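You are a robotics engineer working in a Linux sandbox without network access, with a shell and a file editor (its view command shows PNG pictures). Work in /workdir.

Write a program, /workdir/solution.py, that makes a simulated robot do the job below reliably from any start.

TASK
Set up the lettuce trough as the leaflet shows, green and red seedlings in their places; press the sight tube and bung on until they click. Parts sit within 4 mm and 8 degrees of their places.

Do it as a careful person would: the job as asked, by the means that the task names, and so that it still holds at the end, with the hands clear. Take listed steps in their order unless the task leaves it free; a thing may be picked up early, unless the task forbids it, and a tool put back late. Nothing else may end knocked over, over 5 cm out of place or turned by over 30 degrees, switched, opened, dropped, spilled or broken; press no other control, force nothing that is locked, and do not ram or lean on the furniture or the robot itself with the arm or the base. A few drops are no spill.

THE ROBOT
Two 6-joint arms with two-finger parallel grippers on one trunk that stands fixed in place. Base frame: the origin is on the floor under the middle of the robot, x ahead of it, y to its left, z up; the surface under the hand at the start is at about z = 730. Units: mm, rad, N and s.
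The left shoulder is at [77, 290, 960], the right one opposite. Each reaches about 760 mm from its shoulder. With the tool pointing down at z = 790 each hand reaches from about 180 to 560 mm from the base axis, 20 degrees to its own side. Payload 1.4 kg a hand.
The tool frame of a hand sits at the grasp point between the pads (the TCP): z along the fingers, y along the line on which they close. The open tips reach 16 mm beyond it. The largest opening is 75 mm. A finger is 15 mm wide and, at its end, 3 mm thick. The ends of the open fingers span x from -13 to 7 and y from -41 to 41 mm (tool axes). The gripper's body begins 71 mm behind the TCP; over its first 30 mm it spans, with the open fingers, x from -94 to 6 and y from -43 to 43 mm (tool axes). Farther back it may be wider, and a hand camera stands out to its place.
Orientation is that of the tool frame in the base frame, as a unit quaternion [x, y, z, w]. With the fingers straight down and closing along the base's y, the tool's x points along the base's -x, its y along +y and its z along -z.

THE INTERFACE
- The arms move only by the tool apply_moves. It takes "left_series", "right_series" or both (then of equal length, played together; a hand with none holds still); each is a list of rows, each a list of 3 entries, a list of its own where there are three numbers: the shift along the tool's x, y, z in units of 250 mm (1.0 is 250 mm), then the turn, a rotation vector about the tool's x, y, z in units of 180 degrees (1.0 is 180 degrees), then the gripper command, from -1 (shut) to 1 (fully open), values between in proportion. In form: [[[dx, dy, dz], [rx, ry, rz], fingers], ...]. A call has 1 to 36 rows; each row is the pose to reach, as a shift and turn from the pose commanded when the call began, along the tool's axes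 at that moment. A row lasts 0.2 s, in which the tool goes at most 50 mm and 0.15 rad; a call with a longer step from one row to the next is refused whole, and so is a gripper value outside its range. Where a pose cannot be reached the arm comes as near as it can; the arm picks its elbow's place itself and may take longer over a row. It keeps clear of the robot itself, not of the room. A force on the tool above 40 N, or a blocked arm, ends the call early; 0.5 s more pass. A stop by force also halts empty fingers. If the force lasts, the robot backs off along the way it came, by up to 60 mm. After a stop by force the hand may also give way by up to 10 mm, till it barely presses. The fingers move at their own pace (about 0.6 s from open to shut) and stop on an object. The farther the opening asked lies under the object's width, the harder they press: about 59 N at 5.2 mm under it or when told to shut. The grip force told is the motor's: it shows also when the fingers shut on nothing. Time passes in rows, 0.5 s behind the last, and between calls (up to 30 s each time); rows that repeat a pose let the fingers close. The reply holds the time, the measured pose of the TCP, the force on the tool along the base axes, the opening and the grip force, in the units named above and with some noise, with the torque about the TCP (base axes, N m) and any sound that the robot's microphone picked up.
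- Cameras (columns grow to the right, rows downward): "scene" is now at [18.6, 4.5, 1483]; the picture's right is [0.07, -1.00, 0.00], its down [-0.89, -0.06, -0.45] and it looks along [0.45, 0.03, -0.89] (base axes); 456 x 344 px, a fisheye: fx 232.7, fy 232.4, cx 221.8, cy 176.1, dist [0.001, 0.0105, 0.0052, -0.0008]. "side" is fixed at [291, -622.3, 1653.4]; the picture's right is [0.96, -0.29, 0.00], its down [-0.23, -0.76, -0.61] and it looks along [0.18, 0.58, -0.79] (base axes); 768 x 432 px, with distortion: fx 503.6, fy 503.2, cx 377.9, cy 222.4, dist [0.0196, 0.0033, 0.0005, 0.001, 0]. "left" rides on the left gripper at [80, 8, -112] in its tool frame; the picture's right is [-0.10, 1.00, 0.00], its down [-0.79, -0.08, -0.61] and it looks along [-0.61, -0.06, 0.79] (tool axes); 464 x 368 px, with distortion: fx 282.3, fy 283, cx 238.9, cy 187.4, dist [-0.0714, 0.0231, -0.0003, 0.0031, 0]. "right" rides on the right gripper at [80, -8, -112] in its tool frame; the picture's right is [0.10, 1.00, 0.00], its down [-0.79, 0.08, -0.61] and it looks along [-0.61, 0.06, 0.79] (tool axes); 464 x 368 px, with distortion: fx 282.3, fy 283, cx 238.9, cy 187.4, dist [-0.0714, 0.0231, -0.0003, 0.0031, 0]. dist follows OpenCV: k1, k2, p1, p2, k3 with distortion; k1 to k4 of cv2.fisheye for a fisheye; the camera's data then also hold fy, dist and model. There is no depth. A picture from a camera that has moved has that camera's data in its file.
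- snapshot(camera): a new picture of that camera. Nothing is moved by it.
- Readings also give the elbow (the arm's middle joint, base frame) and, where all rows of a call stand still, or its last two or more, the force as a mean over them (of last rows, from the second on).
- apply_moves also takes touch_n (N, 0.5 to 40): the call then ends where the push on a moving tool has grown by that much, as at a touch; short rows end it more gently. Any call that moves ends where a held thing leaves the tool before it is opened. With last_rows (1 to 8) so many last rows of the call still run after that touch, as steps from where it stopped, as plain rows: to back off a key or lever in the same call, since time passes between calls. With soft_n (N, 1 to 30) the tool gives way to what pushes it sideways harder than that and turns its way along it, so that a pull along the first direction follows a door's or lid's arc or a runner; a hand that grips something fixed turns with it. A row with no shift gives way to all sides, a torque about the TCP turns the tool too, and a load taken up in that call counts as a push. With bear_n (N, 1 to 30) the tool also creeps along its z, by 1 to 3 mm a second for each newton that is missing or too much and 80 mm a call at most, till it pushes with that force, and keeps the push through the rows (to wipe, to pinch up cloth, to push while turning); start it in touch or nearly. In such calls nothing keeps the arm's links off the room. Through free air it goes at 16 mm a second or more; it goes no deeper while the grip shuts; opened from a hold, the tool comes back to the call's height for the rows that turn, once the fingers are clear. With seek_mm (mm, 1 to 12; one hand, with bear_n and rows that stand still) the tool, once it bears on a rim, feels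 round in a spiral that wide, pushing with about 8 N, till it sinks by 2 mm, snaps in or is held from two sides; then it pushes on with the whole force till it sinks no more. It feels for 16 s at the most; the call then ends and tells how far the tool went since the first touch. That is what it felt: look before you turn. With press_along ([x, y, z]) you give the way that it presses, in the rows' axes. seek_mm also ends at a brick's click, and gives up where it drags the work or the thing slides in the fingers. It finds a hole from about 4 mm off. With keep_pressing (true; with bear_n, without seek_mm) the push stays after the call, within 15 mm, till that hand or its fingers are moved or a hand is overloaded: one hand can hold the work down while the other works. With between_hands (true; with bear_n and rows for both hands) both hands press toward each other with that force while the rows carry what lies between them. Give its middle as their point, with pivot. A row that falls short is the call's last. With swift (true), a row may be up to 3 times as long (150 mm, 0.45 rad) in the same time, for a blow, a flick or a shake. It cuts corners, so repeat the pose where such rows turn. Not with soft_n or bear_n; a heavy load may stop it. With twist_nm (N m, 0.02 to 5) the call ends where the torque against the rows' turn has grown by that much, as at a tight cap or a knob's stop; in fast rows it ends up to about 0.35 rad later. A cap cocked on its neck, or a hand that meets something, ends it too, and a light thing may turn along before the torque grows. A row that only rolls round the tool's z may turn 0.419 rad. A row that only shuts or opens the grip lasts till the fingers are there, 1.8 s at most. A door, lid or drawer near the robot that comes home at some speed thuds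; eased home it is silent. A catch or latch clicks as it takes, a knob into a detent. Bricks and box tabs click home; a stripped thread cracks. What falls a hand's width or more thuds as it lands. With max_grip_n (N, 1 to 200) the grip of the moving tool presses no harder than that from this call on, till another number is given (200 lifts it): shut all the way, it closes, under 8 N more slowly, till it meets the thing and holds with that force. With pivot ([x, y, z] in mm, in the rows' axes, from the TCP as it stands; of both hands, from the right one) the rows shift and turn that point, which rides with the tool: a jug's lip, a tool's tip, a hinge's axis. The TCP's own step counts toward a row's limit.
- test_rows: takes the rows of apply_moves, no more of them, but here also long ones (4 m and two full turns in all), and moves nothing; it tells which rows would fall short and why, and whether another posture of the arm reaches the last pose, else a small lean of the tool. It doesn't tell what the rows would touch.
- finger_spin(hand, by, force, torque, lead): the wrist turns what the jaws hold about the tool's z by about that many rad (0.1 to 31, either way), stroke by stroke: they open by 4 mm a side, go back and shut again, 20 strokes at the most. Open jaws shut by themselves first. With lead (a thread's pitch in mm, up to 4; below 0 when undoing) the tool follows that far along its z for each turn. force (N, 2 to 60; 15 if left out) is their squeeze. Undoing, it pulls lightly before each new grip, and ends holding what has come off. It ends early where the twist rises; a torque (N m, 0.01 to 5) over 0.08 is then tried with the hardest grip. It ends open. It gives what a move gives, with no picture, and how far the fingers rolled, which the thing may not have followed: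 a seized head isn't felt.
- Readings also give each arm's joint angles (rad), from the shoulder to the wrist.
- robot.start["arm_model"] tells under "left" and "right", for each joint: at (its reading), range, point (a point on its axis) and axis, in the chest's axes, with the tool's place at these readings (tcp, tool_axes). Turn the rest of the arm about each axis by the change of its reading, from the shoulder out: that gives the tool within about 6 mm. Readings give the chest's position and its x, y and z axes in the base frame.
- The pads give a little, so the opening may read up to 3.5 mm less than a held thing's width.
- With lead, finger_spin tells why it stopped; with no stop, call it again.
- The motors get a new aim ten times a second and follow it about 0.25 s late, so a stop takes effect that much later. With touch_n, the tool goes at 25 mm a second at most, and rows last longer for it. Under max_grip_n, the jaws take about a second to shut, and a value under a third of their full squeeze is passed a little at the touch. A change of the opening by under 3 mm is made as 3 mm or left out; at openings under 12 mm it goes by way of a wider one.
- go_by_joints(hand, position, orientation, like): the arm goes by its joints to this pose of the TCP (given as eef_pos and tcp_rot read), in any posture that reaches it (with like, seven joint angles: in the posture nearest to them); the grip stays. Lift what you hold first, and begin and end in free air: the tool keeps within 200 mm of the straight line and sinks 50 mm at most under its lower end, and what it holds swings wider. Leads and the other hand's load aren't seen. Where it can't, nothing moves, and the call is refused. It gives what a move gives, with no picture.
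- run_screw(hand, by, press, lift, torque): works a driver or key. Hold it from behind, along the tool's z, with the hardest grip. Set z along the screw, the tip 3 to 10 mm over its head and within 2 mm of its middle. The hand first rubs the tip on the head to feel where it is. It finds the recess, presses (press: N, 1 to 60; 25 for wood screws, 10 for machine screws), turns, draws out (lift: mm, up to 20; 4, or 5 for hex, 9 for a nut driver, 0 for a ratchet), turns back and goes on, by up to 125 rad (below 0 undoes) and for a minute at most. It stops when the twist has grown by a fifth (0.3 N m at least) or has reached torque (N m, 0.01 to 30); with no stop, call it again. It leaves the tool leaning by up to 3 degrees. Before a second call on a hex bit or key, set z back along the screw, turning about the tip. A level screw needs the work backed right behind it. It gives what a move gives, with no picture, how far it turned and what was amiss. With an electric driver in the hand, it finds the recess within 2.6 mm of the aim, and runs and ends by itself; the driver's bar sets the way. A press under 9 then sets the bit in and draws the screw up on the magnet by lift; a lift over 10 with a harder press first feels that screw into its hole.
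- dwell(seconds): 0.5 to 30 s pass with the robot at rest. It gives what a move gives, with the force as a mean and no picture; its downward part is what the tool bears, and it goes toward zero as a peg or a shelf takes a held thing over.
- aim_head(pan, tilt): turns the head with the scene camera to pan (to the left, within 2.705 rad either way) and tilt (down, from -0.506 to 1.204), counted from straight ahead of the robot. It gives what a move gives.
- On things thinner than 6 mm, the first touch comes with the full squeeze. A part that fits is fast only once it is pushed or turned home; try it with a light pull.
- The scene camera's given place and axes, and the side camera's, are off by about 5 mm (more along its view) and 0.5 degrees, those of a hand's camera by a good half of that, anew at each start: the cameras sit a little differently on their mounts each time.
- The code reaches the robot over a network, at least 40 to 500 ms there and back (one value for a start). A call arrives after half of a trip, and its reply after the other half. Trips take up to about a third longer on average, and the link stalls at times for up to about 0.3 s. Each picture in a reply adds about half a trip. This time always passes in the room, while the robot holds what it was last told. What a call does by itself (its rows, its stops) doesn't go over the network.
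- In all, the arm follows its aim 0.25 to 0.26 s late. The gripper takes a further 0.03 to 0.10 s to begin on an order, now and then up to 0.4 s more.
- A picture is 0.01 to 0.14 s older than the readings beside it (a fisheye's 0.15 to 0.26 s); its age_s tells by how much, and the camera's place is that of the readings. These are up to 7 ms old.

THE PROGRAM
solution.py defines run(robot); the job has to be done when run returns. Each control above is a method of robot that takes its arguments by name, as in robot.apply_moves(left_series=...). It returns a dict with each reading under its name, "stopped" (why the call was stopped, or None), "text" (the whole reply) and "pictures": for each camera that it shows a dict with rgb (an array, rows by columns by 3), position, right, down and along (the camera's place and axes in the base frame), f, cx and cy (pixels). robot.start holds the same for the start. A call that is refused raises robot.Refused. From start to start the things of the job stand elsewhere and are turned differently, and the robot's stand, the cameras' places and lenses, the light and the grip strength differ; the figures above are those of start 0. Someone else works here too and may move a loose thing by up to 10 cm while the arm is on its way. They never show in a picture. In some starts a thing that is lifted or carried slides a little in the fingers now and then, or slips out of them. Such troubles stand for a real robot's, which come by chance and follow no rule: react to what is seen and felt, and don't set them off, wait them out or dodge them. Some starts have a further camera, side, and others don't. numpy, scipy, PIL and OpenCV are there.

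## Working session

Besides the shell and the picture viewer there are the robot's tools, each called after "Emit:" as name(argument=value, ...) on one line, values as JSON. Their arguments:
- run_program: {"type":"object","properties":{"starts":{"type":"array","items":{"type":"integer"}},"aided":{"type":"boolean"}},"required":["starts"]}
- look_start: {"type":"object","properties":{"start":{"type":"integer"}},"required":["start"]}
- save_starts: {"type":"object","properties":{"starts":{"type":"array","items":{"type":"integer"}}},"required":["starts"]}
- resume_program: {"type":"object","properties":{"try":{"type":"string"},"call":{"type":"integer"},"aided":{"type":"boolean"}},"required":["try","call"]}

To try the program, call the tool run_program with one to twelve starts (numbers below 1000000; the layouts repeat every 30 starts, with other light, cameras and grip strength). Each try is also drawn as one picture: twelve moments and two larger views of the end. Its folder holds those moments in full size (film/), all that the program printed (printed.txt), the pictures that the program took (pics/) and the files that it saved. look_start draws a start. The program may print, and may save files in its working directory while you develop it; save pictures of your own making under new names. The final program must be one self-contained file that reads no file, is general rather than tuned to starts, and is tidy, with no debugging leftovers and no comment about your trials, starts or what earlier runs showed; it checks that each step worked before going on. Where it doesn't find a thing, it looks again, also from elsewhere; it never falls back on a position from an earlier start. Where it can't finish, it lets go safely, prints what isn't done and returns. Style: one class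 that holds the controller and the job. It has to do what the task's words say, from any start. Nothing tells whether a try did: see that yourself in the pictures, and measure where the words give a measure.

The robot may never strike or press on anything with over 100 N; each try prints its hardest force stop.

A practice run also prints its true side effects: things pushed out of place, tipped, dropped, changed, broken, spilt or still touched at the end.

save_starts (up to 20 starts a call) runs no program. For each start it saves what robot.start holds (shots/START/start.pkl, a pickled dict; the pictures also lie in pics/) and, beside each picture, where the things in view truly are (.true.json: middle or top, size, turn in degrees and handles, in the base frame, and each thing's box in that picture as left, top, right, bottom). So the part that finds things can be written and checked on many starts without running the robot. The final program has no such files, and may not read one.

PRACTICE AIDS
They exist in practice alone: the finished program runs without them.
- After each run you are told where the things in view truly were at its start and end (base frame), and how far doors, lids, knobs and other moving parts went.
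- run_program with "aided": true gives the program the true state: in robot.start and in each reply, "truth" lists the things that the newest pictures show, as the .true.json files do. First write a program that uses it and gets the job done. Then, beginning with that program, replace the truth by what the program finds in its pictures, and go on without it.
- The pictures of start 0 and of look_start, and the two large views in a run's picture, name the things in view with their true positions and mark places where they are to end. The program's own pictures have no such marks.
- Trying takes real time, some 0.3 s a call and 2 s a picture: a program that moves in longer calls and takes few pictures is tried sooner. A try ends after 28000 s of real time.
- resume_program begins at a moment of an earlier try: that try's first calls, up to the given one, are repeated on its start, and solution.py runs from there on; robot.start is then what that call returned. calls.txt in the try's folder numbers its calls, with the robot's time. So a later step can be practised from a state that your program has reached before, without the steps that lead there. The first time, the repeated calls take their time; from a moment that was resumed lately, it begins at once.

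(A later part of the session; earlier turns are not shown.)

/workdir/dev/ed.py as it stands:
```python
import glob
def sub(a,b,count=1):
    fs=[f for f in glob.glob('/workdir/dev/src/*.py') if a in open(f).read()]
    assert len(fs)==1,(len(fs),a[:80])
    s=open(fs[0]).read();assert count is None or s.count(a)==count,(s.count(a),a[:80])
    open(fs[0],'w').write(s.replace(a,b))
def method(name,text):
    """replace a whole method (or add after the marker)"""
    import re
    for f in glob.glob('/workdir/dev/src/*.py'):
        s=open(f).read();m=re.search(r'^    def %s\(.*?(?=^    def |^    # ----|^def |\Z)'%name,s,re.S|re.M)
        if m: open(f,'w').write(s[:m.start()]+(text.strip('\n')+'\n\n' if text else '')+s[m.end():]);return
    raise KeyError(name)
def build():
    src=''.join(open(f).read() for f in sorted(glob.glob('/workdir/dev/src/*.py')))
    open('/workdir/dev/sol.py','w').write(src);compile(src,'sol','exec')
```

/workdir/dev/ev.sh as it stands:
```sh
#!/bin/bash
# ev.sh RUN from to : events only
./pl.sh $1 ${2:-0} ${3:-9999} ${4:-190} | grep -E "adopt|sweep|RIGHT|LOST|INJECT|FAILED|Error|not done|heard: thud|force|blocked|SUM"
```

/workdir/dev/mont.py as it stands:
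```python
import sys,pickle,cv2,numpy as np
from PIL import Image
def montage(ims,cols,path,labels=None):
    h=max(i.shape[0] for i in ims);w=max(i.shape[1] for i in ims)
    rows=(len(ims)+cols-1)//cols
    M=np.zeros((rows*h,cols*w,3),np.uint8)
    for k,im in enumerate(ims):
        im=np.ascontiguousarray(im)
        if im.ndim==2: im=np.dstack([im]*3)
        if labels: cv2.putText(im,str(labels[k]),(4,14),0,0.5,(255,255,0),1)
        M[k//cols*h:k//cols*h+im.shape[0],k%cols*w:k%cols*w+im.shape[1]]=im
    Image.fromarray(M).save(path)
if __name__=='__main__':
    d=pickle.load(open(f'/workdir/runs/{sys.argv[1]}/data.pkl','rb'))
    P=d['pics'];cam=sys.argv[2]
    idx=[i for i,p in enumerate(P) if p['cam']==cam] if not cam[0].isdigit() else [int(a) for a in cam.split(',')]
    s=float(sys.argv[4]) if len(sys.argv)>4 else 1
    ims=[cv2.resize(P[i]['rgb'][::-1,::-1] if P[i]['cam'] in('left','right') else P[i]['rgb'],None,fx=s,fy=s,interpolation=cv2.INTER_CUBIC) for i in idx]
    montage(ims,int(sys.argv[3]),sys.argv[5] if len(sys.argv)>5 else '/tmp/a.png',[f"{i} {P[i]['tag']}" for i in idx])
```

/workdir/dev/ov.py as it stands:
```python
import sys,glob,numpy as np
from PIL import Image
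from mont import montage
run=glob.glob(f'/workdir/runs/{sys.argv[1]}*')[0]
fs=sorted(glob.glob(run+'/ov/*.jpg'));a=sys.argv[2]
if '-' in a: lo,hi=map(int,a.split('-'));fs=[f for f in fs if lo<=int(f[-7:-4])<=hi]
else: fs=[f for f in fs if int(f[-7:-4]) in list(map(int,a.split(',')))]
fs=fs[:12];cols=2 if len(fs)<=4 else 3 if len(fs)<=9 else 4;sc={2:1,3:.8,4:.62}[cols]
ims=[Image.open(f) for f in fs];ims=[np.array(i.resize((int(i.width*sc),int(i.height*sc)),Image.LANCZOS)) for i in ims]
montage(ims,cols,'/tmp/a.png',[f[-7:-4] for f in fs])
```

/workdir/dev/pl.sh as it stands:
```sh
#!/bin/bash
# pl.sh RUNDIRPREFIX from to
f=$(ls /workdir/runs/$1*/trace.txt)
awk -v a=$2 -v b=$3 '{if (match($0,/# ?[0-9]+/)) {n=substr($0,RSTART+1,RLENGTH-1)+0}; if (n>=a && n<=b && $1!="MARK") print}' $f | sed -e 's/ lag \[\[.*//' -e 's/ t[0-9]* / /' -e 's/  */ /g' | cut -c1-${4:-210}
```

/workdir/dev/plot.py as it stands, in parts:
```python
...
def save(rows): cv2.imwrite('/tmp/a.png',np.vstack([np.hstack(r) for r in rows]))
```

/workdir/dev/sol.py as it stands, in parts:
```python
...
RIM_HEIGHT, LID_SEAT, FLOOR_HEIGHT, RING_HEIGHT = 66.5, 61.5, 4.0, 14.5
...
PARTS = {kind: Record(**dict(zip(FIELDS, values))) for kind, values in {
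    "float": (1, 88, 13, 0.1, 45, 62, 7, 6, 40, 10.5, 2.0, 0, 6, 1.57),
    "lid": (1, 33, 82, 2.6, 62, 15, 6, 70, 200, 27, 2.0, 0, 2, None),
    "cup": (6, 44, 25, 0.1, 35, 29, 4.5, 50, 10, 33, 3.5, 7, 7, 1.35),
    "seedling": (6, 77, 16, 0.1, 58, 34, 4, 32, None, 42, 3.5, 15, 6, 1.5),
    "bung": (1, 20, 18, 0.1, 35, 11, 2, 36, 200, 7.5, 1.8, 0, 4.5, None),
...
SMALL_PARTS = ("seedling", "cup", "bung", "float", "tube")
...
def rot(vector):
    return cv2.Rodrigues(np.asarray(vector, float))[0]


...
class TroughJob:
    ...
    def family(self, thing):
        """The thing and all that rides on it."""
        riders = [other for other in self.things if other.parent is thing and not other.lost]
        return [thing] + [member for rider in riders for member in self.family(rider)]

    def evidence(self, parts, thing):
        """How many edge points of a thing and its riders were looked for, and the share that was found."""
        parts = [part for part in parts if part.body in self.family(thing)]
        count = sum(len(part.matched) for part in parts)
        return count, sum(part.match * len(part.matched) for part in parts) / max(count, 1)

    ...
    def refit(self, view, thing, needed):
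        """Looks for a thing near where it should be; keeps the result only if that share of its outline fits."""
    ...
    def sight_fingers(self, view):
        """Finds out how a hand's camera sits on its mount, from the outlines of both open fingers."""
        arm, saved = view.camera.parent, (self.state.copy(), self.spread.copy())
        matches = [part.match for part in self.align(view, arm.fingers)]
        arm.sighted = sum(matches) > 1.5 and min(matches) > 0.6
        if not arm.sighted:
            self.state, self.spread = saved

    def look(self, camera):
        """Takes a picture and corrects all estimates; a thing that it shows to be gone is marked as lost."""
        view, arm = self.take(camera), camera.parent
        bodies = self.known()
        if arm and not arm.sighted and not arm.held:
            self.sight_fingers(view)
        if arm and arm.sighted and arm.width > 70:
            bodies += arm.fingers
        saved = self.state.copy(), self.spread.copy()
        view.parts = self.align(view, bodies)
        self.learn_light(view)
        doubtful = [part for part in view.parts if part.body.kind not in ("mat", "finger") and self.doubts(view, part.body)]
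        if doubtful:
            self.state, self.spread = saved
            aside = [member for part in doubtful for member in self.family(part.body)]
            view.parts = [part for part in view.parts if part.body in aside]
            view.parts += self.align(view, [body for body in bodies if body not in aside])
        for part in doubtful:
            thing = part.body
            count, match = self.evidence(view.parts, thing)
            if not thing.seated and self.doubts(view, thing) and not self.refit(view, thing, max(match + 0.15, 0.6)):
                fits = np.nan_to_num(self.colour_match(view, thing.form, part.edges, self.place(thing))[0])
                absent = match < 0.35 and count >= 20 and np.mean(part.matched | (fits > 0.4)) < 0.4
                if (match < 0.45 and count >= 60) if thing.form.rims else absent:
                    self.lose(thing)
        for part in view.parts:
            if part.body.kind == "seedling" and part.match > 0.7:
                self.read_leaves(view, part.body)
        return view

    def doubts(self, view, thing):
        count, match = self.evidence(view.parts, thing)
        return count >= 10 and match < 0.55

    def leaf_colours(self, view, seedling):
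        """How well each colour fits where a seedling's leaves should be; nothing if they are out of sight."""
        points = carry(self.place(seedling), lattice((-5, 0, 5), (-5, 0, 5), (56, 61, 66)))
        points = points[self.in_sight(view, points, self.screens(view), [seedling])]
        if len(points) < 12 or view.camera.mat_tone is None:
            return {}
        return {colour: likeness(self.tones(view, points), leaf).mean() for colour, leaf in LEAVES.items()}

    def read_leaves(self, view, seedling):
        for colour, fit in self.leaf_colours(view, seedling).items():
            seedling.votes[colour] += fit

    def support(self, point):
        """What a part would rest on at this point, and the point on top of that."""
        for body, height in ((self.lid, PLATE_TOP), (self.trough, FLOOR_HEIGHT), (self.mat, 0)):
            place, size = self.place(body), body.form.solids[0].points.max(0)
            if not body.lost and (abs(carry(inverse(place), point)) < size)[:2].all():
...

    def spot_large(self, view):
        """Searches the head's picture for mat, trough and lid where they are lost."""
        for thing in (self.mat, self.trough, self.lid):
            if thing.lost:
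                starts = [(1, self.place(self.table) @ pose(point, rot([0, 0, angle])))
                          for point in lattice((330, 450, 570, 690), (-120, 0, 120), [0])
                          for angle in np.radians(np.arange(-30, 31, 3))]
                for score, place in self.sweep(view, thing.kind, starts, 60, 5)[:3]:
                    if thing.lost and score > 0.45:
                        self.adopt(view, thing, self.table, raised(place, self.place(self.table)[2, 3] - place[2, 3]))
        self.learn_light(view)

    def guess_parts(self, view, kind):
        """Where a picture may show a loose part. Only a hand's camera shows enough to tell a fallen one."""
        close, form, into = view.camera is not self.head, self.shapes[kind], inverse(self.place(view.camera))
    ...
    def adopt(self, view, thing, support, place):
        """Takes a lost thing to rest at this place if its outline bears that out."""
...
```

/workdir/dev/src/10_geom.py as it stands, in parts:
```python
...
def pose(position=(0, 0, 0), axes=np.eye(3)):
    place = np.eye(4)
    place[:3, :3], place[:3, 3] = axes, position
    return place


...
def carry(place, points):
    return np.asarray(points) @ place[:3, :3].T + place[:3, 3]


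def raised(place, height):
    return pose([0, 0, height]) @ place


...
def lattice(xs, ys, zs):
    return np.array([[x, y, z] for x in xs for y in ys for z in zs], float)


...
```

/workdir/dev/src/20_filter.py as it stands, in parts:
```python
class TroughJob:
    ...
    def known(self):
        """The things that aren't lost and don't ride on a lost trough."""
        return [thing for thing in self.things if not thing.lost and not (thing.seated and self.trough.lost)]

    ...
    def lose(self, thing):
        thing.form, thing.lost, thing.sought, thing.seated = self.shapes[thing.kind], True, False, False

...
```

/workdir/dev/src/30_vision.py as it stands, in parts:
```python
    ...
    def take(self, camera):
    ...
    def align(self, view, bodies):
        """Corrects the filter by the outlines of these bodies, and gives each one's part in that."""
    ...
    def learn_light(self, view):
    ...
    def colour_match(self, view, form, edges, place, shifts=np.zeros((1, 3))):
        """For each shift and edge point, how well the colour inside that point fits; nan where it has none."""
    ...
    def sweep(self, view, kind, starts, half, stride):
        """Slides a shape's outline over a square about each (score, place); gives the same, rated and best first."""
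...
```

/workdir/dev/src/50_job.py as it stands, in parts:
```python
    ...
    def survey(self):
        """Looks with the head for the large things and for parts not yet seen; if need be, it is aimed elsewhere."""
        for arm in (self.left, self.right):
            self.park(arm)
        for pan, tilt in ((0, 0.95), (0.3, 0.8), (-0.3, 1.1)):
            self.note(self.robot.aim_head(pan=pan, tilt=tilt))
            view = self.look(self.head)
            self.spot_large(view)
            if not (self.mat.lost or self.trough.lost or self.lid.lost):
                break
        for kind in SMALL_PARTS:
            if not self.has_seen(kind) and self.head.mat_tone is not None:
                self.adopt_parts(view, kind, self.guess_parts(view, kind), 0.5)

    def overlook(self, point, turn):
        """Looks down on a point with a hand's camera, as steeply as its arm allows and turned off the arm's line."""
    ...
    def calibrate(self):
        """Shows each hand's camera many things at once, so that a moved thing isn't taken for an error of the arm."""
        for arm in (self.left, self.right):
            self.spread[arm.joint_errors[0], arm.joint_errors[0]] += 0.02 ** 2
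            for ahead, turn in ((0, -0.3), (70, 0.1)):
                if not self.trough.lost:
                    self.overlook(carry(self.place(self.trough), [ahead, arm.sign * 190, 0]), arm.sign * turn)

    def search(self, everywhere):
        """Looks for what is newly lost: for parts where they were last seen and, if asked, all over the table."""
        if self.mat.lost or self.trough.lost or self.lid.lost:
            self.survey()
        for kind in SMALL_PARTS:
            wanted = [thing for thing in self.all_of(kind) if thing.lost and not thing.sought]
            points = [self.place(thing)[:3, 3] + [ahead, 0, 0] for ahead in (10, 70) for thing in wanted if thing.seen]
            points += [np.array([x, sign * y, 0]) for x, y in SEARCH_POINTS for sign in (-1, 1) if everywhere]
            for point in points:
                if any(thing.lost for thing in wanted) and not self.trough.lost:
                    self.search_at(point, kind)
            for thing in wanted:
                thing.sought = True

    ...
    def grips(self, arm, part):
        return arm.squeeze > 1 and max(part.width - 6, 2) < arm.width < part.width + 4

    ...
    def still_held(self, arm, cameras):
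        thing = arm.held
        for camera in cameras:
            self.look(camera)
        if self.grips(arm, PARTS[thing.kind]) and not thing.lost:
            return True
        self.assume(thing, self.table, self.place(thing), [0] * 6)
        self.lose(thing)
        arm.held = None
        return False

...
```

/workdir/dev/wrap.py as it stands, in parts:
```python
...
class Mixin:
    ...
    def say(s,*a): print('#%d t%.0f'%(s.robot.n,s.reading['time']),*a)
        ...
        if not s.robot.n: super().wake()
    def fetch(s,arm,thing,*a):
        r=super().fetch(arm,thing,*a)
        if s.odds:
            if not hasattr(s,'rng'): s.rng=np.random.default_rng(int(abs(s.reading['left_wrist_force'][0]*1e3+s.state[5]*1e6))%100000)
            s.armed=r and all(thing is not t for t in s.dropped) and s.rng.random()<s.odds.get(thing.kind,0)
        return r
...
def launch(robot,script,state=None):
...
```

```bash
cd /workdir/dev; for s in 20 24 12 25 26 27; do echo == $s; ./pl.sh 048_start$s 7 16 | grep look | cut -c1-130;  ./ev.sh 048_start$s | grep -v '^#6 adopt' | grep -E "LOST|FAILED|force|blocked" | cut -c1-150; done; ./pl.sh 048_start12 30 99 | cut -c1-150 | grep -v "look right"
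```

```text
== 20
#8 look left jump [-3.4 -6.1 -5.8] 5.3 fing65:0.97 fing63:0.89 trou123:0.62 
#10 look left jump [-2.3 0.5 -2.5] 0.1 fing67:0.88 fing63:0.98 
#13 look right jump [ 4.8 -5.2 -0.5] 1.5 cup4:0.75 fing58:0.98 fing63:0.98 
#15 look right jump [ 0.4 0.4 -0.7] 0.2 trou85:0.76 fing64:1.00 fing67:0.96 
== 24
#8 look left jump [ 0.8 9.8 -1.8] 4.8 trou77:0.34 mat25:0.72 fing62:0.82 fing65:0.69 LOST trough 
#11 look scene jump [-0.6 0.4 0. ] 0.0 lid162:0.78 
#13 look right jump [0.2 5.4 0.4] 3.7 fing63:1.00 fing67:1.00 
#15 look right jump [ 0.5 0.2 -1.7] 0.5 mat57:0.74 fing63:0.97 fing67:0.58 
#8 look left jump [ 0.8 9.8 -1.8] 4.8 trou77:0.34 mat25:0.72 fing62:0.82 fing65:0.69 LOST trough 
== 12
#8 look left jump [ 8.5 0.8 -10.7] 3.2 trou84:0.77 fing65:0.89 fing65:0.80 
#10 look left jump [-0.4 0.2 -0.4] 0.2 fing65:0.88 fing65:0.97 trou60:0.75 
#13 look right jump [19. -5.4 -2.9] 3.5 fing60:0.98 fing59:0.92 trou94:0.69 
#15 look right jump [2. 0.6 0.7] 0.3 trou77:0.80 fing64:1.00 fing68:0.96 
== 25
#8 look left jump [ 11. 12.8 -10.5] 1.0 fing59:0.86 fing64:0.92 
#10 look left jump [-0.2 -0. -0.7] 0.2 fing67:0.87 fing64:0.95 trou55:0.75 
#13 look right jump [15.4 12.5 -9.7] 1.2 fing65:0.97 fing70:0.97 
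#15 look right jump [ 0.3 -0.9 -1.2] 0.2 trou77:0.77 fing66:1.00 fing70:0.97 
== 26
#8 look left jump [11.5 11.1 -5.5] 3.3 trou94:0.67 fing56:0.96 fing65:0.83 
#10 look left jump [-0.6 -2.1 -2.5] 0.3 trou60:0.60 fing69:0.96 fing65:0.98 
#13 look right jump [ 7.6 3.7 -9.6] 2.4 fing59:0.98 fing70:0.99 
#15 look right jump [-0.7 0.1 -1.1] 0.6 trou79:0.78 fing66:0.95 fing70:0.99 
== 27
#8 look left jump [ 8.3 9.1 -9.4] 1.9 trou77:0.67 fing62:0.90 fing64:0.86 
#10 look left jump [-0.5 -1.5 -1.1] 0.2 fing66:0.82 fing64:0.98 
#13 look right jump [14.4 9.7 -6.3] 4.4 fing58:0.98 fing67:0.94 trou95:0.73 
#15 look right jump [-0.4 1.8 -1.6] 0.4 trou78:0.74 fing63:1.00 fing67:0.97 
#31 travel right [523.4 -78.5 845.5] off [-2.3 0.3 -2.9] w 5.1
#32 misfit float [-1.7 -1.4 25.3] lean 0.6 
#33 settle right off [ 0.9 -0.5 -0.3] ang 0.2
#34 misfit float [ 1.9 -1.1 17.2] lean 0.4 
#35 slide right off [-0.2 -0.1 0.3] F [0.5, -0.5, 0.3] w 5.1
#36 misfit float [ 1. -0.1 0.5] lean 0.1 
#37 fingers (19, 40) w 18.7 f 0.1
#38 slide right off [-0.6 -0.3 -2.3] F [0.4, -0.3, 0.0] w 18.7
#39 misfit float [0.9 0.3 0.5] lean 0.1 
#39 ==== END 0 OK
#39 ==== STEP 1 lid None [ 0. 0. 61.5]
#39 PLAN lid [670.2 42.9 737.3] yaw 0 tilt 47 room 12 real 97
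#40 travel right [ 430.8 -131.1 905.7] off [-0.8 1.6 0.6] w 74.9
#41 travel left [663.3 42.9 829. ] off [-1. 1.2 -0.6] w 74.9
#43 look left jump [2.2 3.8 0.2] 0.7 fing65:0.97 fing65:0.98 trou15:0.73 | lid true [174. 1. 16.] tilt 0 err [-0.6 -0.5 0.5] lean 0.0
#44 settle left off [ 0.5 3. -2. ] ang 0.3
#46 look left jump [0.6 0.4 0.5] 0.1 trou15:0.73 fing65:0.98 fing65:0.98 | lid true [174. 1. 16.] tilt 0 err [-0.2 -0.6 0.5] lean 0.0
#47 settle left off [-0.3 1.1 1. ] ang 0.2
#49 look left jump [ 0.9 -0.4 0.2] 0.0 trou9:0.78 fing65:0.97 fing65:0.97 | lid true [174. 1. 16.] tilt 0 err [-0.3 -0.6 0.5] lean 0.0
#50 slide left off [-0.7 0.6 -1.8] F [0.3, 0.2, -0.2] w 74.9
#52 look left jump [ 0.9 -0.1 0.2] 0.1 | lid true [174. 1. 16.] tilt 0 err [-0.2 -0.6 0.5] lean 0.0
#53 fingers (0, 200) w 69.4 f 53.0
#54 slide left off [-0.4 0.5 -5.1] F [-0.5, 0.7, -3.1] w 69.4
#56 look left jump [ 1. 0.3 -0.6] 0.1 trou34:0.65 | lid true [172. 2. 41.] tilt 0 err [ 2. 0.1 -0.3] lean 0.6
#57 travel left [488.6 41.5 865. ] off [ 0.1 0.7 -0.2] w 69.4
#59 look left jump [ 1.8 -0.2 0.9] 0.2 floa15:0.53 lid171:0.93 | lid true [ -2. 0. 115.] tilt 0 err [ 1.2 -0.3 1.2] lean 0.2
#59 misfit lid [-0.8 -0.3 38.2] lean 0.2 yaw 0.0
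#60 slide left off [ 0.8 -0.5 3.5] F [0.3, -0.3, -0.5] w 69.4
#62 look left jump [ 1. -0.1 0.6] 0.1 trou6:0.00 lid169:0.98 | lid true [ 1. -1. 82.] tilt 1 err [1.3 0.1 1.1] lean 0.3
#62 misfit lid [ 2.3 -0.9 5.1] lean 0.3 yaw 0.1
#63 rubbed
#65 look left jump [0.9 0.1 0. ] 0.1 lid169:0.98 | lid true [-1. 1. 78.] tilt 0 err [ 0.8 -0.2 0.6] lean 0.3
#65 misfit lid [-0.3 0.9 0.6] lean 0.3 yaw 0.1
#66 fingers (75.0, 200) w 74.9 f 0.0
#67 slide left off [-1.5 0.8 -2.7] F [0.8, -0.6, 0.0] w 74.9
#69 look left jump [ 0.8 -0.2 0.2] 0.2 fing65:0.91 fing66:0.98 | lid true [-1. 1. 77.] tilt 0 err [ 0.4 -0.3 1.2] lean 0.1
#69 misfit lid [-0.6 0.7 0.2] lean 0.1 yaw 0.1
#69 ==== END 1 OK
#70 travel left [260. 450. 977.3] off [-0.5 -1.4 3.3] w 74.9
#71 travel right [ 260. -450. 977.3] off [-0.4 1.5 3. ] w 74.9
the trough is set up
SUM lid 1.4/0 float1 3.2/0 cup6 279.2/0 red3 346.3/0 green3 356.3/0 tube1 243.3/0
```

```bash
cd /workdir/dev; python3 ov.py 048_start24 8,13; cp /tmp/a.png /tmp/a1.png; python3 ov.py 048_start26 8,10; python3 -c "
from PIL import Image
a=Image.open('/tmp/a1.png');b=Image.open('/tmp/a.png');c=Image.new('RGB',(a.width,a.height+b.height));c.paste(a,(0,0));c.paste(b,(0,a.height));c.save('/tmp/a.png')"
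```

```text
(no output)
```

View /tmp/a.png

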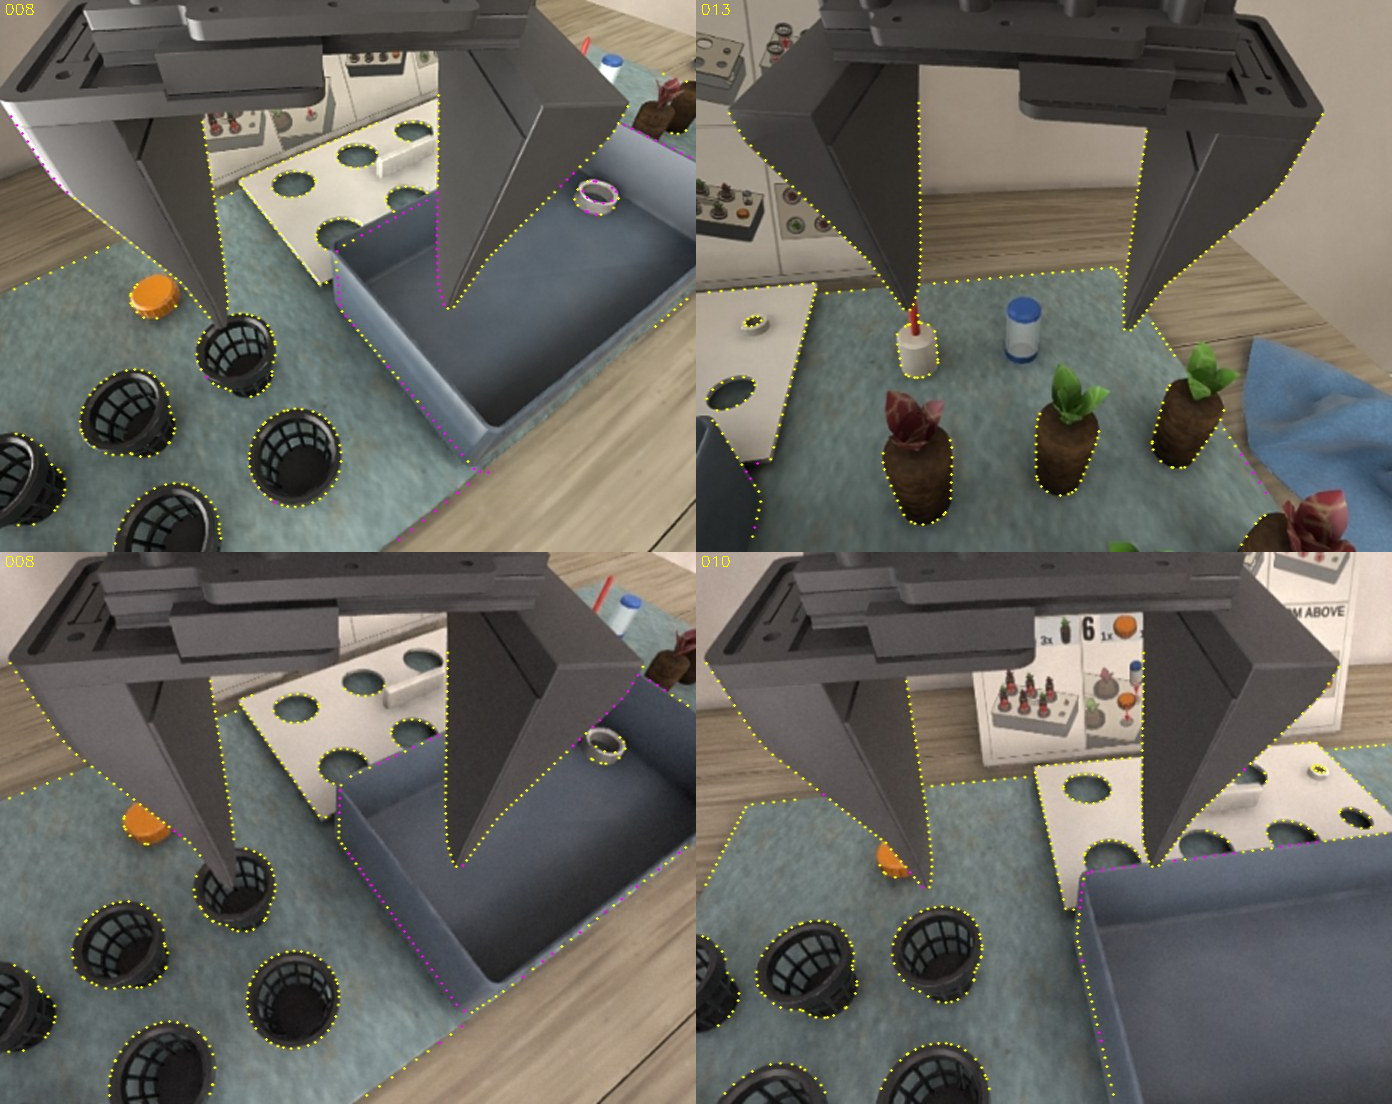

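```bash
cd /workdir/dev; cat > /tmp/e.py <<'E'
import sys;sys.path.insert(0,'/workdir/dev')
from ed import *
method('look','''
    def look(self, camera):
        """Takes a picture and corrects all estimates; a thing that it shows to be gone is marked as lost."""
        view, arm = self.take(camera), camera.parent
        bodies = self.known()
        if arm and not arm.sighted and not arm.held:
            self.sight_fingers(view)
        if arm and arm.sighted and arm.width > 70:
            bodies += arm.fingers
        saved = self.state.copy(), self.spread.copy()
        view.parts = self.align(view, bodies)
        self.learn_light(view)
        doubtful = [part for part in view.parts if self.doubts(view, part.body)]
        if doubtful:
            self.state, self.spread = saved
            aside = [member for part in doubtful for member in self.family(part.body)]
            view.parts = [part for part in view.parts if part.body in aside]
            view.parts += self.align(view, [body for body in bodies if body not in aside])
        for part in doubtful:
            if not part.body.seated and self.doubts(view, part.body):
                self.inspect(view, part)
        for part in view.parts:
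            if part.body.kind == "seedling" and part.match > 0.7:
                self.read_leaves(view, part.body)
        return view
''')
method('doubts','''
    def doubts(self, view, thing):
        count, match = self.evidence(view.parts, thing)
        return thing.kind not in ("mat", "finger") and count >= 10 and match < 0.55

    def inspect(self, view, part):
        """Follows up a thing whose outline fits badly. Only the head sees enough to tell that a large one is gone."""
        thing = part.body
        count, match = self.evidence(view.parts, thing)
        if self.refit(view, thing, max(match + 0.15, 0.6)) or thing.parent.side:
            return
        if thing.kind in SMALL_PARTS:
            fits = np.nan_to_num(self.colour_match(view, thing.form, part.edges, self.place(thing))[0])
            if count >= 20 and match < 0.35 and np.mean(part.matched | (fits > 0.4)) < 0.4:
                self.lose(thing)
        elif view.camera is not self.head:
            self.look(self.head)
        elif count >= 40 and match < 0.45:
            self.lose(thing)
''')
method('spot_large','''
    def spot_large(self, view):
        """Searches the head's picture for mat, trough and lid where they are lost; a closed trough shows by its lid."""
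        for thing in (self.mat, self.trough, self.lid):
            if thing.lost:
                kind, height = ("lid", LID_SEAT) if thing is self.trough and self.lid.seated else (thing.kind, 0)
                starts = [(1, self.place(self.table) @ pose(point, rot([0, 0, angle])))
                          for point in lattice((330, 450, 570, 690), (-120, 0, 120), [height])
                          for angle in np.radians(np.arange(-30, 31, 3))]
                for score, place in self.sweep(view, kind, starts, 60, 5)[:3]:
                    if thing.lost and score > 0.4:
                        self.adopt(view, thing, self.table, raised(place, self.place(self.table)[2, 3] - place[2, 3]))
        self.learn_light(view)
''')
sub('''        if self.grips(arm, PARTS[thing.kind]) and not thing.lost:''','''        if self.grips(arm, PARTS[thing.kind]):''')
sub('''                if not self.trough.lost:
                    self.overlook(carry(self.place(self.trough), [ahead, arm.sign * 190, 0]), arm.sign * turn)''','''                self.overlook(carry(self.place(self.trough), [ahead, arm.sign * 190, 0]), arm.sign * turn)''')
sub('''        self.survey()
        self.calibrate()
        self.search(True)''','''        self.survey()
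        if self.trough.lost:
            raise RuntimeError("no trough is to be seen")
        self.calibrate()
        self.search(True)''')
build()
E
python3 /tmp/e.py; grep -n "thing.lost or apart" src/50_job.py; ls ../runs/048_start24/*.pkl ../runs/047_start22/*.pkl; cat ../runs/047_start24/calls.txt | sed -n 24,32p | cut -c1-200
```

```text
101:            if thing.lost or apart(planned, self.place(thing))[0] > 15:
../runs/047_start22/log.pkl
../runs/047_start22/s00_010.pkl
../runs/047_start22/s01_026.pkl
../runs/047_start22/s02_062.pkl
../runs/047_start22/s03_077.pkl
../runs/047_start22/s04_093.pkl
../runs/047_start22/s05_107.pkl
../runs/047_start22/s06_121.pkl
../runs/047_start22/s07_135.pkl
../runs/047_start22/s08_149.pkl
../runs/047_start22/s09_167.pkl
../runs/047_start22/s10_182.pkl
../runs/047_start22/s10_197.pkl
../runs/047_start22/s11_212.pkl
../runs/047_start22/s12_227.pkl
../runs/047_start22/s13_242.pkl
../runs/047_start22/s14_257.pkl
../runs/047_start22/s14_272.pkl
../runs/047_start22/s15_292.pkl
../runs/048_start24/log.pkl
../runs/048_start24/s00_015.pkl
../runs/048_start24/s01_031.pkl
24 63.8 s apply_moves
25 66.1 s apply_moves
26 66.4 s snapshot
27 70.4 s apply_moves
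28 77.5 s apply_moves
29 77.8 s snapshot
30 78.8 s snapshot
31 81.9 s apply_moves
32 82.2 s snapshot
```

```bash
cd /workdir/dev; python3 - <<'E'
s=open('wrap.py').read()
s=s.replace('''    def fetch(s,arm,thing,*a):
        r=super().fetch(arm,thing,*a)
''','''    moves={};moved=()
    def dice(s):
        if not hasattr(s,'rng'): s.rng=np.random.default_rng(int(abs(s.reading['left_wrist_force'][0]*1e3+s.state[5]*1e6))%100000)
        return s.rng
    def corrupt(s,thing,key):
        if key in s.moved or s.dice().random()>=s.moves.get(key,0): return
        s.moved=[*s.moved,key];r=s.rng.uniform(8,90);a=s.rng.uniform(0,6.3)
        d=np.array([r*np.cos(a)*(.3 if thing.form.rims else 1),r*np.sin(a),0]);t=s.rng.normal()*.04
        thing.base=pose(d)@thing.base@pose(axes=rot([0,0,t]));s.say('INJECT move',thing.kind,d,'%.1f'%np.degrees(t))
    def install(s,seat,thing):
        s.corrupt(thing,thing.kind);return super().install(seat,thing)
    def fetch(s,arm,thing,*a):
        r=super().fetch(arm,thing,*a)
        if r: s.corrupt(s.trough,'trough_'+thing.kind)
''')
open('wrap.py','w').write(s)
E
cat > /workdir/solution.py <<'E'
import sys
sys.path.insert(0,'/workdir/dev')
from wrap import *
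def script(j):
    j.moves=dict(float=.5,lid=1,cup=1,trough_float=.5,trough_lid=.5,trough_cup=.7)
    j.seats=j.seats[:4]
    j.run()
def run(robot): launch(robot,script)
E
```

```text
(no output)
```

Emit:
run_program(starts=[24,28,29,30,31,32], aided=true)

```text
start 24: the program ran to its end; ended at 654 s after 362 calls; force stops 0; side effects: none; picture: runs/049_start24/film.png
truly, at the start (base frame, mm): lettuce trough middle [481.0, 40.0, 773.0], turned -90.0 degrees; level float middle [639.0, -195.0, 783.0], turned -90.0 degrees; trough lid middle [655.0, 40.0, 755.0], turned -90.0 degrees; net cup middle [458.0, 275.0, 761.0], turned -90.0 degrees; green lettuce seedling middle [459.0, -270.0, 777.0], turned -90.0 degrees; net cup middle [458.0, 350.0, 761.0], turned -90.0 degrees; red lettuce seedling middle [459.0, -195.0, 777.0], turned -40.0 degrees; net cup middle [458.0, 425.0, 761.0], turned -90.0 degrees; green lettuce seedling middle [539.0, -270.0, 777.0], turned 10.0 degrees; net cup middle [538.0, 275.0, 761.0], turned -90.0 degrees; red lettuce seedling middle [459.0, -345.0, 777.0], turned 60.0 degrees; net cup middle [538.0, 350.0, 761.0], turned -90.0 degrees; green lettuce seedling middle [539.0, -345.0, 777.0], turned 110.0 degrees; net cup middle [538.0, 425.0, 761.0], turned -90.0 degrees; red lettuce seedling middle [539.0, -195.0, 777.0], turned 160.0 degrees; sight tube middle [639.0, -270.0, 762.0], turned -90.0 degrees
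truly, at the end (base frame, mm): lettuce trough middle [482.0, 40.0, 773.0], turned -90.0 degrees; level float middle [512.0, -79.0, 787.0], turned -94.0 degrees; trough lid middle [481.0, 39.0, 816.0], turned -90.0 degrees; net cup middle [527.0, 69.0, 798.0], turned -128.0 degrees; green lettuce seedling middle [459.0, -270.0, 777.0], turned -90.0 degrees; net cup middle [524.0, 146.0, 798.0], turned -126.0 degrees; red lettuce seedling middle [459.0, -195.0, 777.0], turned -40.0 degrees; net cup middle [458.0, 425.0, 761.0], turned -90.0 degrees; green lettuce seedling middle [539.0, -270.0, 777.0], turned 10.0 degrees; net cup middle [538.0, 275.0, 761.0], turned -90.0 degrees; red lettuce seedling middle [459.0, -345.0, 777.0], turned 60.0 degrees; net cup middle [538.0, 350.0, 761.0], turned -90.0 degrees; green lettuce seedling middle [539.0, -345.0, 777.0], turned 110.0 degrees; net cup middle [538.0, 425.0, 761.0], turned -90.0 degrees; red lettuce seedling middle [539.0, -195.0, 777.0], turned 160.0 degrees; sight tube middle [639.0, -270.0, 762.0], turned -90.0 degrees
SUM lid 1.4/0 float1 1.0/0 cup6 281.2/0 red3 344.9/0 green3 353.5/0 tube1 240.9/0
 real 1134 sim 654 calls 362

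start 28: the program ran to its end; ended at 465 s after 205 calls; force stops 0; side effects: none; picture: runs/049_start28/film.png
truly, at the start (base frame, mm): lettuce trough middle [488.0, 30.0, 773.0], turned -90.0 degrees; level float middle [645.0, -205.0, 783.0], turned -90.0 degrees; trough lid middle [662.0, 30.0, 755.0], turned -90.0 degrees; net cup middle [465.0, 265.0, 761.0], turned -90.0 degrees; green lettuce seedling middle [465.0, -280.0, 777.0], turned -90.0 degrees; net cup middle [465.0, 340.0, 761.0], turned -90.0 degrees; red lettuce seedling middle [465.0, -205.0, 777.0], turned -40.0 degrees; net cup middle [465.0, 415.0, 761.0], turned -90.0 degrees; green lettuce seedling middle [545.0, -280.0, 777.0], turned 10.0 degrees; net cup middle [545.0, 265.0, 761.0], turned -90.0 degrees; red lettuce seedling middle [465.0, -355.0, 777.0], turned 60.0 degrees; net cup middle [545.0, 340.0, 761.0], turned -90.0 degrees; green lettuce seedling middle [545.0, -355.0, 777.0], turned 110.0 degrees; net cup middle [545.0, 415.0, 761.0], turned -90.0 degrees; red lettuce seedling middle [545.0, -205.0, 777.0], turned 160.0 degrees; sight tube middle [645.0, -280.0, 762.0], turned -90.0 degrees
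truly, at the end (base frame, mm): lettuce trough middle [488.0, 30.0, 773.0], turned -90.0 degrees; level float middle [517.0, -88.0, 787.0], turned -76.0 degrees; trough lid middle [489.0, 29.0, 816.0], turned -90.0 degrees; net cup middle [534.0, -20.0, 798.0], turned -142.0 degrees; green lettuce seedling middle [465.0, -280.0, 777.0], turned -90.0 degrees; net cup middle [533.0, 60.0, 798.0], turned -158.0 degrees; red lettuce seedling middle [465.0, -205.0, 777.0], turned -40.0 degrees; net cup middle [465.0, 415.0, 761.0], turned -90.0 degrees; green lettuce seedling middle [545.0, -280.0, 777.0], turned 10.0 degrees; net cup middle [545.0, 265.0, 761.0], turned -90.0 degrees; red lettuce seedling middle [465.0, -355.0, 777.0], turned 60.0 degrees; net cup middle [545.0, 340.0, 761.0], turned -90.0 degrees; green lettuce seedling middle [545.0, -355.0, 777.0], turned 110.0 degrees; net cup middle [545.0, 415.0, 761.0], turned -90.0 degrees; red lettuce seedling middle [545.0, -205.0, 777.0], turned 160.0 degrees; sight tube middle [645.0, -280.0, 762.0], turned -90.0 degrees
SUM lid 1.4/0 float1 2.2/0 cup6 281.2/0 red3 345.3/0 green3 353.0/0 tube1 239.9/0
 real 771 sim 465 calls 205

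start 29: the program ran to its end; ended at 483 s after 228 calls; force stops 0; side effects: none; picture: runs/049_start29/film.png
truly, at the start (base frame, mm): lettuce trough middle [478.0, 41.0, 773.0], turned -91.0 degrees; level float middle [629.0, -198.0, 783.0], turned -91.0 degrees; trough lid middle [652.0, 36.0, 755.0], turned -91.0 degrees; net cup middle [461.0, 276.0, 761.0], turned -91.0 degrees; green lettuce seedling middle [447.0, -269.0, 777.0], turned -91.0 degrees; net cup middle [463.0, 351.0, 761.0], turned -91.0 degrees; red lettuce seedling middle [449.0, -194.0, 777.0], turned -41.0 degrees; net cup middle [465.0, 426.0, 761.0], turned -91.0 degrees; green lettuce seedling middle [527.0, -271.0, 777.0], turned 9.0 degrees; net cup middle [541.0, 274.0, 761.0], turned -91.0 degrees; red lettuce seedling middle [445.0, -344.0, 777.0], turned 59.0 degrees; net cup middle [543.0, 349.0, 761.0], turned -91.0 degrees; green lettuce seedling middle [525.0, -346.0, 777.0], turned 109.0 degrees; net cup middle [544.0, 424.0, 761.0], turned -91.0 degrees; red lettuce seedling middle [529.0, -196.0, 777.0], turned 159.0 degrees; sight tube middle [627.0, -273.0, 762.0], turned -91.0 degrees
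truly, at the end (base frame, mm): lettuce trough middle [478.0, 40.0, 773.0], turned -91.0 degrees; level float middle [505.0, -79.0, 787.0], turned -76.0 degrees; trough lid middle [479.0, 40.0, 816.0], turned -91.0 degrees; net cup middle [418.0, 292.0, 760.0], turned -112.0 degrees; green lettuce seedling middle [447.0, -269.0, 777.0], turned -91.0 degrees; net cup middle [522.0, -8.0, 798.0], turned -160.0 degrees; red lettuce seedling middle [449.0, -194.0, 777.0], turned -41.0 degrees; net cup middle [465.0, 426.0, 761.0], turned -91.0 degrees; green lettuce seedling middle [527.0, -271.0, 777.0], turned 9.0 degrees; net cup middle [524.0, 68.0, 798.0], turned -137.0 degrees; red lettuce seedling middle [445.0, -344.0, 777.0], turned 59.0 degrees; net cup middle [543.0, 349.0, 761.0], turned -91.0 degrees; green lettuce seedling middle [525.0, -346.0, 777.0], turned 109.0 degrees; net cup middle [545.0, 424.0, 761.0], turned -91.0 degrees; red lettuce seedling middle [529.0, -196.0, 777.0], turned 159.0 degrees; sight tube middle [627.0, -273.0, 762.0], turned -91.0 degrees
SUM lid 1.0/0 float1 2.0/0 cup6 281.1/78 red3 346.4/0 green3 353.1/0 tube1 239.6/0
 real 808 sim 483 calls 228

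start 30: the program ran to its end; ended at 344 s after 142 calls; force stops 0; side effects: none; picture: runs/049_start30/film.png
truly, at the start (base frame, mm): lettuce trough middle [488.0, 30.0, 773.0], turned -90.0 degrees; level float middle [645.0, -205.0, 783.0], turned -90.0 degrees; trough lid middle [662.0, 30.0, 755.0], turned -90.0 degrees; net cup middle [465.0, 265.0, 761.0], turned -90.0 degrees; green lettuce seedling middle [465.0, -280.0, 777.0], turned -90.0 degrees; net cup middle [465.0, 340.0, 761.0], turned -90.0 degrees; red lettuce seedling middle [465.0, -205.0, 777.0], turned -40.0 degrees; net cup middle [465.0, 415.0, 761.0], turned -90.0 degrees; green lettuce seedling middle [545.0, -280.0, 777.0], turned 10.0 degrees; net cup middle [545.0, 265.0, 761.0], turned -90.0 degrees; red lettuce seedling middle [465.0, -355.0, 777.0], turned 60.0 degrees; net cup middle [545.0, 340.0, 761.0], turned -90.0 degrees; green lettuce seedling middle [545.0, -355.0, 777.0], turned 110.0 degrees; net cup middle [545.0, 415.0, 761.0], turned -90.0 degrees; red lettuce seedling middle [545.0, -205.0, 777.0], turned 160.0 degrees; sight tube middle [645.0, -280.0, 762.0], turned -90.0 degrees
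truly, at the end (base frame, mm): lettuce trough middle [486.0, 30.0, 773.0], turned -89.0 degrees; level float middle [518.0, -88.0, 787.0], turned -75.0 degrees; trough lid middle [485.0, 31.0, 816.0], turned -89.0 degrees; net cup middle [529.0, 61.0, 798.0], turned -136.0 degrees; green lettuce seedling middle [465.0, -280.0, 777.0], turned -90.0 degrees; net cup middle [504.0, 344.0, 760.0], turned -91.0 degrees; red lettuce seedling middle [465.0, -205.0, 777.0], turned -40.0 degrees; net cup middle [465.0, 415.0, 761.0], turned -90.0 degrees; green lettuce seedling middle [545.0, -280.0, 777.0], turned 10.0 degrees; net cup middle [527.0, 139.0, 798.0], turned -117.0 degrees; red lettuce seedling middle [465.0, -355.0, 777.0], turned 60.0 degrees; net cup middle [549.0, 340.0, 761.0], turned -90.0 degrees; green lettuce seedling middle [545.0, -355.0, 777.0], turned 110.0 degrees; net cup middle [545.0, 415.0, 761.0], turned -90.0 degrees; red lettuce seedling middle [545.0, -205.0, 777.0], turned 160.0 degrees; sight tube middle [645.0, -280.0, 762.0], turned -90.0 degrees
SUM lid 1.4/0 float1 1.8/0 cup6 280.4/78 red3 347.4/0 green3 355.0/0 tube1 242.9/0
 real 487 sim 344 calls 142

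start 31: the program ran to its end; ended at 293 s after 133 calls; force stops 0; side effects: none; picture: runs/049_start31/film.png
truly, at the start (base frame, mm): lettuce trough middle [478.0, 32.0, 773.0], turned -90.0 degrees; level float middle [634.0, -204.0, 783.0], turned -90.0 degrees; trough lid middle [652.0, 31.0, 755.0], turned -90.0 degrees; net cup middle [456.0, 267.0, 761.0], turned -90.0 degrees; green lettuce seedling middle [453.0, -278.0, 777.0], turned -90.0 degrees; net cup middle [456.0, 342.0, 761.0], turned -90.0 degrees; red lettuce seedling middle [454.0, -203.0, 777.0], turned -40.0 degrees; net cup middle [456.0, 417.0, 761.0], turned -90.0 degrees; green lettuce seedling middle [533.0, -279.0, 777.0], turned 10.0 degrees; net cup middle [536.0, 266.0, 761.0], turned -90.0 degrees; red lettuce seedling middle [453.0, -353.0, 777.0], turned 60.0 degrees; net cup middle [536.0, 341.0, 761.0], turned -90.0 degrees; green lettuce seedling middle [533.0, -354.0, 777.0], turned 110.0 degrees; net cup middle [536.0, 416.0, 761.0], turned -90.0 degrees; red lettuce seedling middle [534.0, -204.0, 777.0], turned 160.0 degrees; sight tube middle [633.0, -279.0, 762.0], turned -90.0 degrees
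truly, at the end (base frame, mm): lettuce trough middle [477.0, 31.0, 773.0], turned -90.0 degrees; level float middle [507.0, -87.0, 787.0], turned -73.0 degrees; trough lid middle [478.0, 32.0, 816.0], turned -90.0 degrees; net cup middle [522.0, -15.0, 798.0], turned -143.0 degrees; green lettuce seedling middle [453.0, -278.0, 777.0], turned -90.0 degrees; net cup middle [521.0, 63.0, 798.0], turned -134.0 degrees; red lettuce seedling middle [454.0, -203.0, 777.0], turned -40.0 degrees; net cup middle [456.0, 417.0, 761.0], turned -90.0 degrees; green lettuce seedling middle [533.0, -279.0, 777.0], turned 10.0 degrees; net cup middle [536.0, 266.0, 761.0], turned -90.0 degrees; red lettuce seedling middle [453.0, -353.0, 777.0], turned 60.0 degrees; net cup middle [536.0, 341.0, 761.0], turned -90.0 degrees; green lettuce seedling middle [533.0, -354.0, 777.0], turned 110.0 degrees; net cup middle [536.0, 416.0, 761.0], turned -90.0 degrees; red lettuce seedling middle [534.0, -204.0, 777.0], turned 160.0 degrees; sight tube middle [633.0, -279.0, 762.0], turned -90.0 degrees
SUM lid 1.4/0 float1 1.4/0 cup6 280.3/0 red3 346.4/0 green3 354.6/0 tube1 241.0/0
 real 378 sim 293 calls 133

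start 32: the program ran to its end; ended at 450 s after 216 calls; force stops 0; side effects: none; picture: runs/049_start32/film.png
truly, at the start (base frame, mm): lettuce trough middle [480.0, 43.0, 773.0], turned -90.0 degrees; level float middle [638.0, -192.0, 783.0], turned -90.0 degrees; trough lid middle [654.0, 43.0, 755.0], turned -90.0 degrees; net cup middle [456.0, 277.0, 761.0], turned -90.0 degrees; green lettuce seedling middle [458.0, -268.0, 777.0], turned -90.0 degrees; net cup middle [456.0, 352.0, 761.0], turned -90.0 degrees; red lettuce seedling middle [458.0, -193.0, 777.0], turned -40.0 degrees; net cup middle [456.0, 427.0, 761.0], turned -90.0 degrees; green lettuce seedling middle [538.0, -267.0, 777.0], turned 10.0 degrees; net cup middle [536.0, 278.0, 761.0], turned -90.0 degrees; red lettuce seedling middle [459.0, -343.0, 777.0], turned 60.0 degrees; net cup middle [536.0, 353.0, 761.0], turned -90.0 degrees; green lettuce seedling middle [539.0, -342.0, 777.0], turned 110.0 degrees; net cup middle [536.0, 428.0, 761.0], turned -90.0 degrees; red lettuce seedling middle [538.0, -192.0, 777.0], turned 160.0 degrees; sight tube middle [638.0, -267.0, 762.0], turned -90.0 degrees
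truly, at the end (base frame, mm): lettuce trough middle [479.0, 43.0, 773.0], turned -89.0 degrees; level float middle [512.0, -75.0, 787.0], turned -75.0 degrees; trough lid middle [478.0, 43.0, 816.0], turned -89.0 degrees; net cup middle [500.0, -11.0, 831.0], turned -96.0 degrees; green lettuce seedling middle [458.0, -268.0, 777.0], turned -90.0 degrees; net cup middle [522.0, 74.0, 798.0], turned 176.0 degrees; red lettuce seedling middle [458.0, -193.0, 777.0], turned -40.0 degrees; net cup middle [428.0, 415.0, 761.0], turned -88.0 degrees; green lettuce seedling middle [538.0, -267.0, 777.0], turned 10.0 degrees; net cup middle [536.0, 278.0, 761.0], turned -90.0 degrees; red lettuce seedling middle [459.0, -343.0, 777.0], turned 60.0 degrees; net cup middle [536.0, 353.0, 761.0], turned -90.0 degrees; green lettuce seedling middle [539.0, -342.0, 777.0], turned 110.0 degrees; net cup middle [536.0, 428.0, 761.0], turned -90.0 degrees; red lettuce seedling middle [538.0, -192.0, 777.0], turned 160.0 degrees; sight tube middle [638.0, -267.0, 762.0], turned -90.0 degrees
SUM lid 1.0/0 float1 2.0/0 cup6 279.2/83 red3 347.2/0 green3 354.4/0 tube1 242.1/0
 real 793 sim 450 calls 216
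```

```bash
cd /workdir/dev; sed -i 's/| grep -E "adopt|sweep|RIGHT/| grep -v "^#6 adopt" | grep -E "adopt|RIGHT/' ev.sh; for s in 24 28 ; do echo == $s; ./ev.sh 049_start$s 20 | cut -c1-125 | head -48; done
```

```text
== 24
#33 INJECT move lid [-12.3 8. 0. ] -3.2
#65 ==== END 1 FAILED
#69 adopt lid [658.7 106.4 740.2] lean 0 head 0 True ev 112 0.96 votes 0.00 0.00 TRUE tilt 0 err [-0.3 10.4 1.7]
#83 INJECT move trough [-20. 28.1 0. ] -2.9
#298 ==== END 1 FAILED
#322 INJECT move cup [-76.1 -29.3 0. ] 0.5
#325 look left jump [-3.2 -0.5 -1.4] 0.5 cup69:0.17 mat57:0.59 cup8:0.75 fing44:0.70 fing65:0.82 LOST cup 
#325 ==== END 2 FAILED
#329 adopt cup [459. 283.9 738.3] lean 0 head -0 True ev 39 0.98 votes 0.00 0.00 TRUE tilt 0 err [ 1. 8.9 -0.7]
#336 INJECT move trough [-1.5 79.6 0. ] -1.6
SUM lid 1.4/0 float1 1.0/0 cup6 281.2/0 red3 344.9/0 green3 353.5/0 tube1 240.9/0
== 28
#23 adopt tube [ 658.4 -272.8 727. ] lean 0 head -0 True ev 19 0.89 votes 0.00 0.00 TRUE tilt 0 err [ 13.4 7.2 -12.5]
#41 INJECT move lid [ 3.4 -1.7 0. ] 2.5
#65 INJECT move cup [23.5 60. 0. ] 5.1
#72 ==== END 2 FAILED
#76 adopt cup [466.5 267.1 739.9] lean 0 head -0 True ev 38 1.00 votes 0.00 0.00 TRUE tilt 0 err [9.5 7.1 0.9]
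#83 INJECT move trough [-15.5 -29.6 0. ] -3.1
#175 ==== END 2 FAILED
SUM lid 1.4/0 float1 2.2/0 cup6 281.2/0 red3 345.3/0 green3 353.0/0 tube1 239.9/0
```

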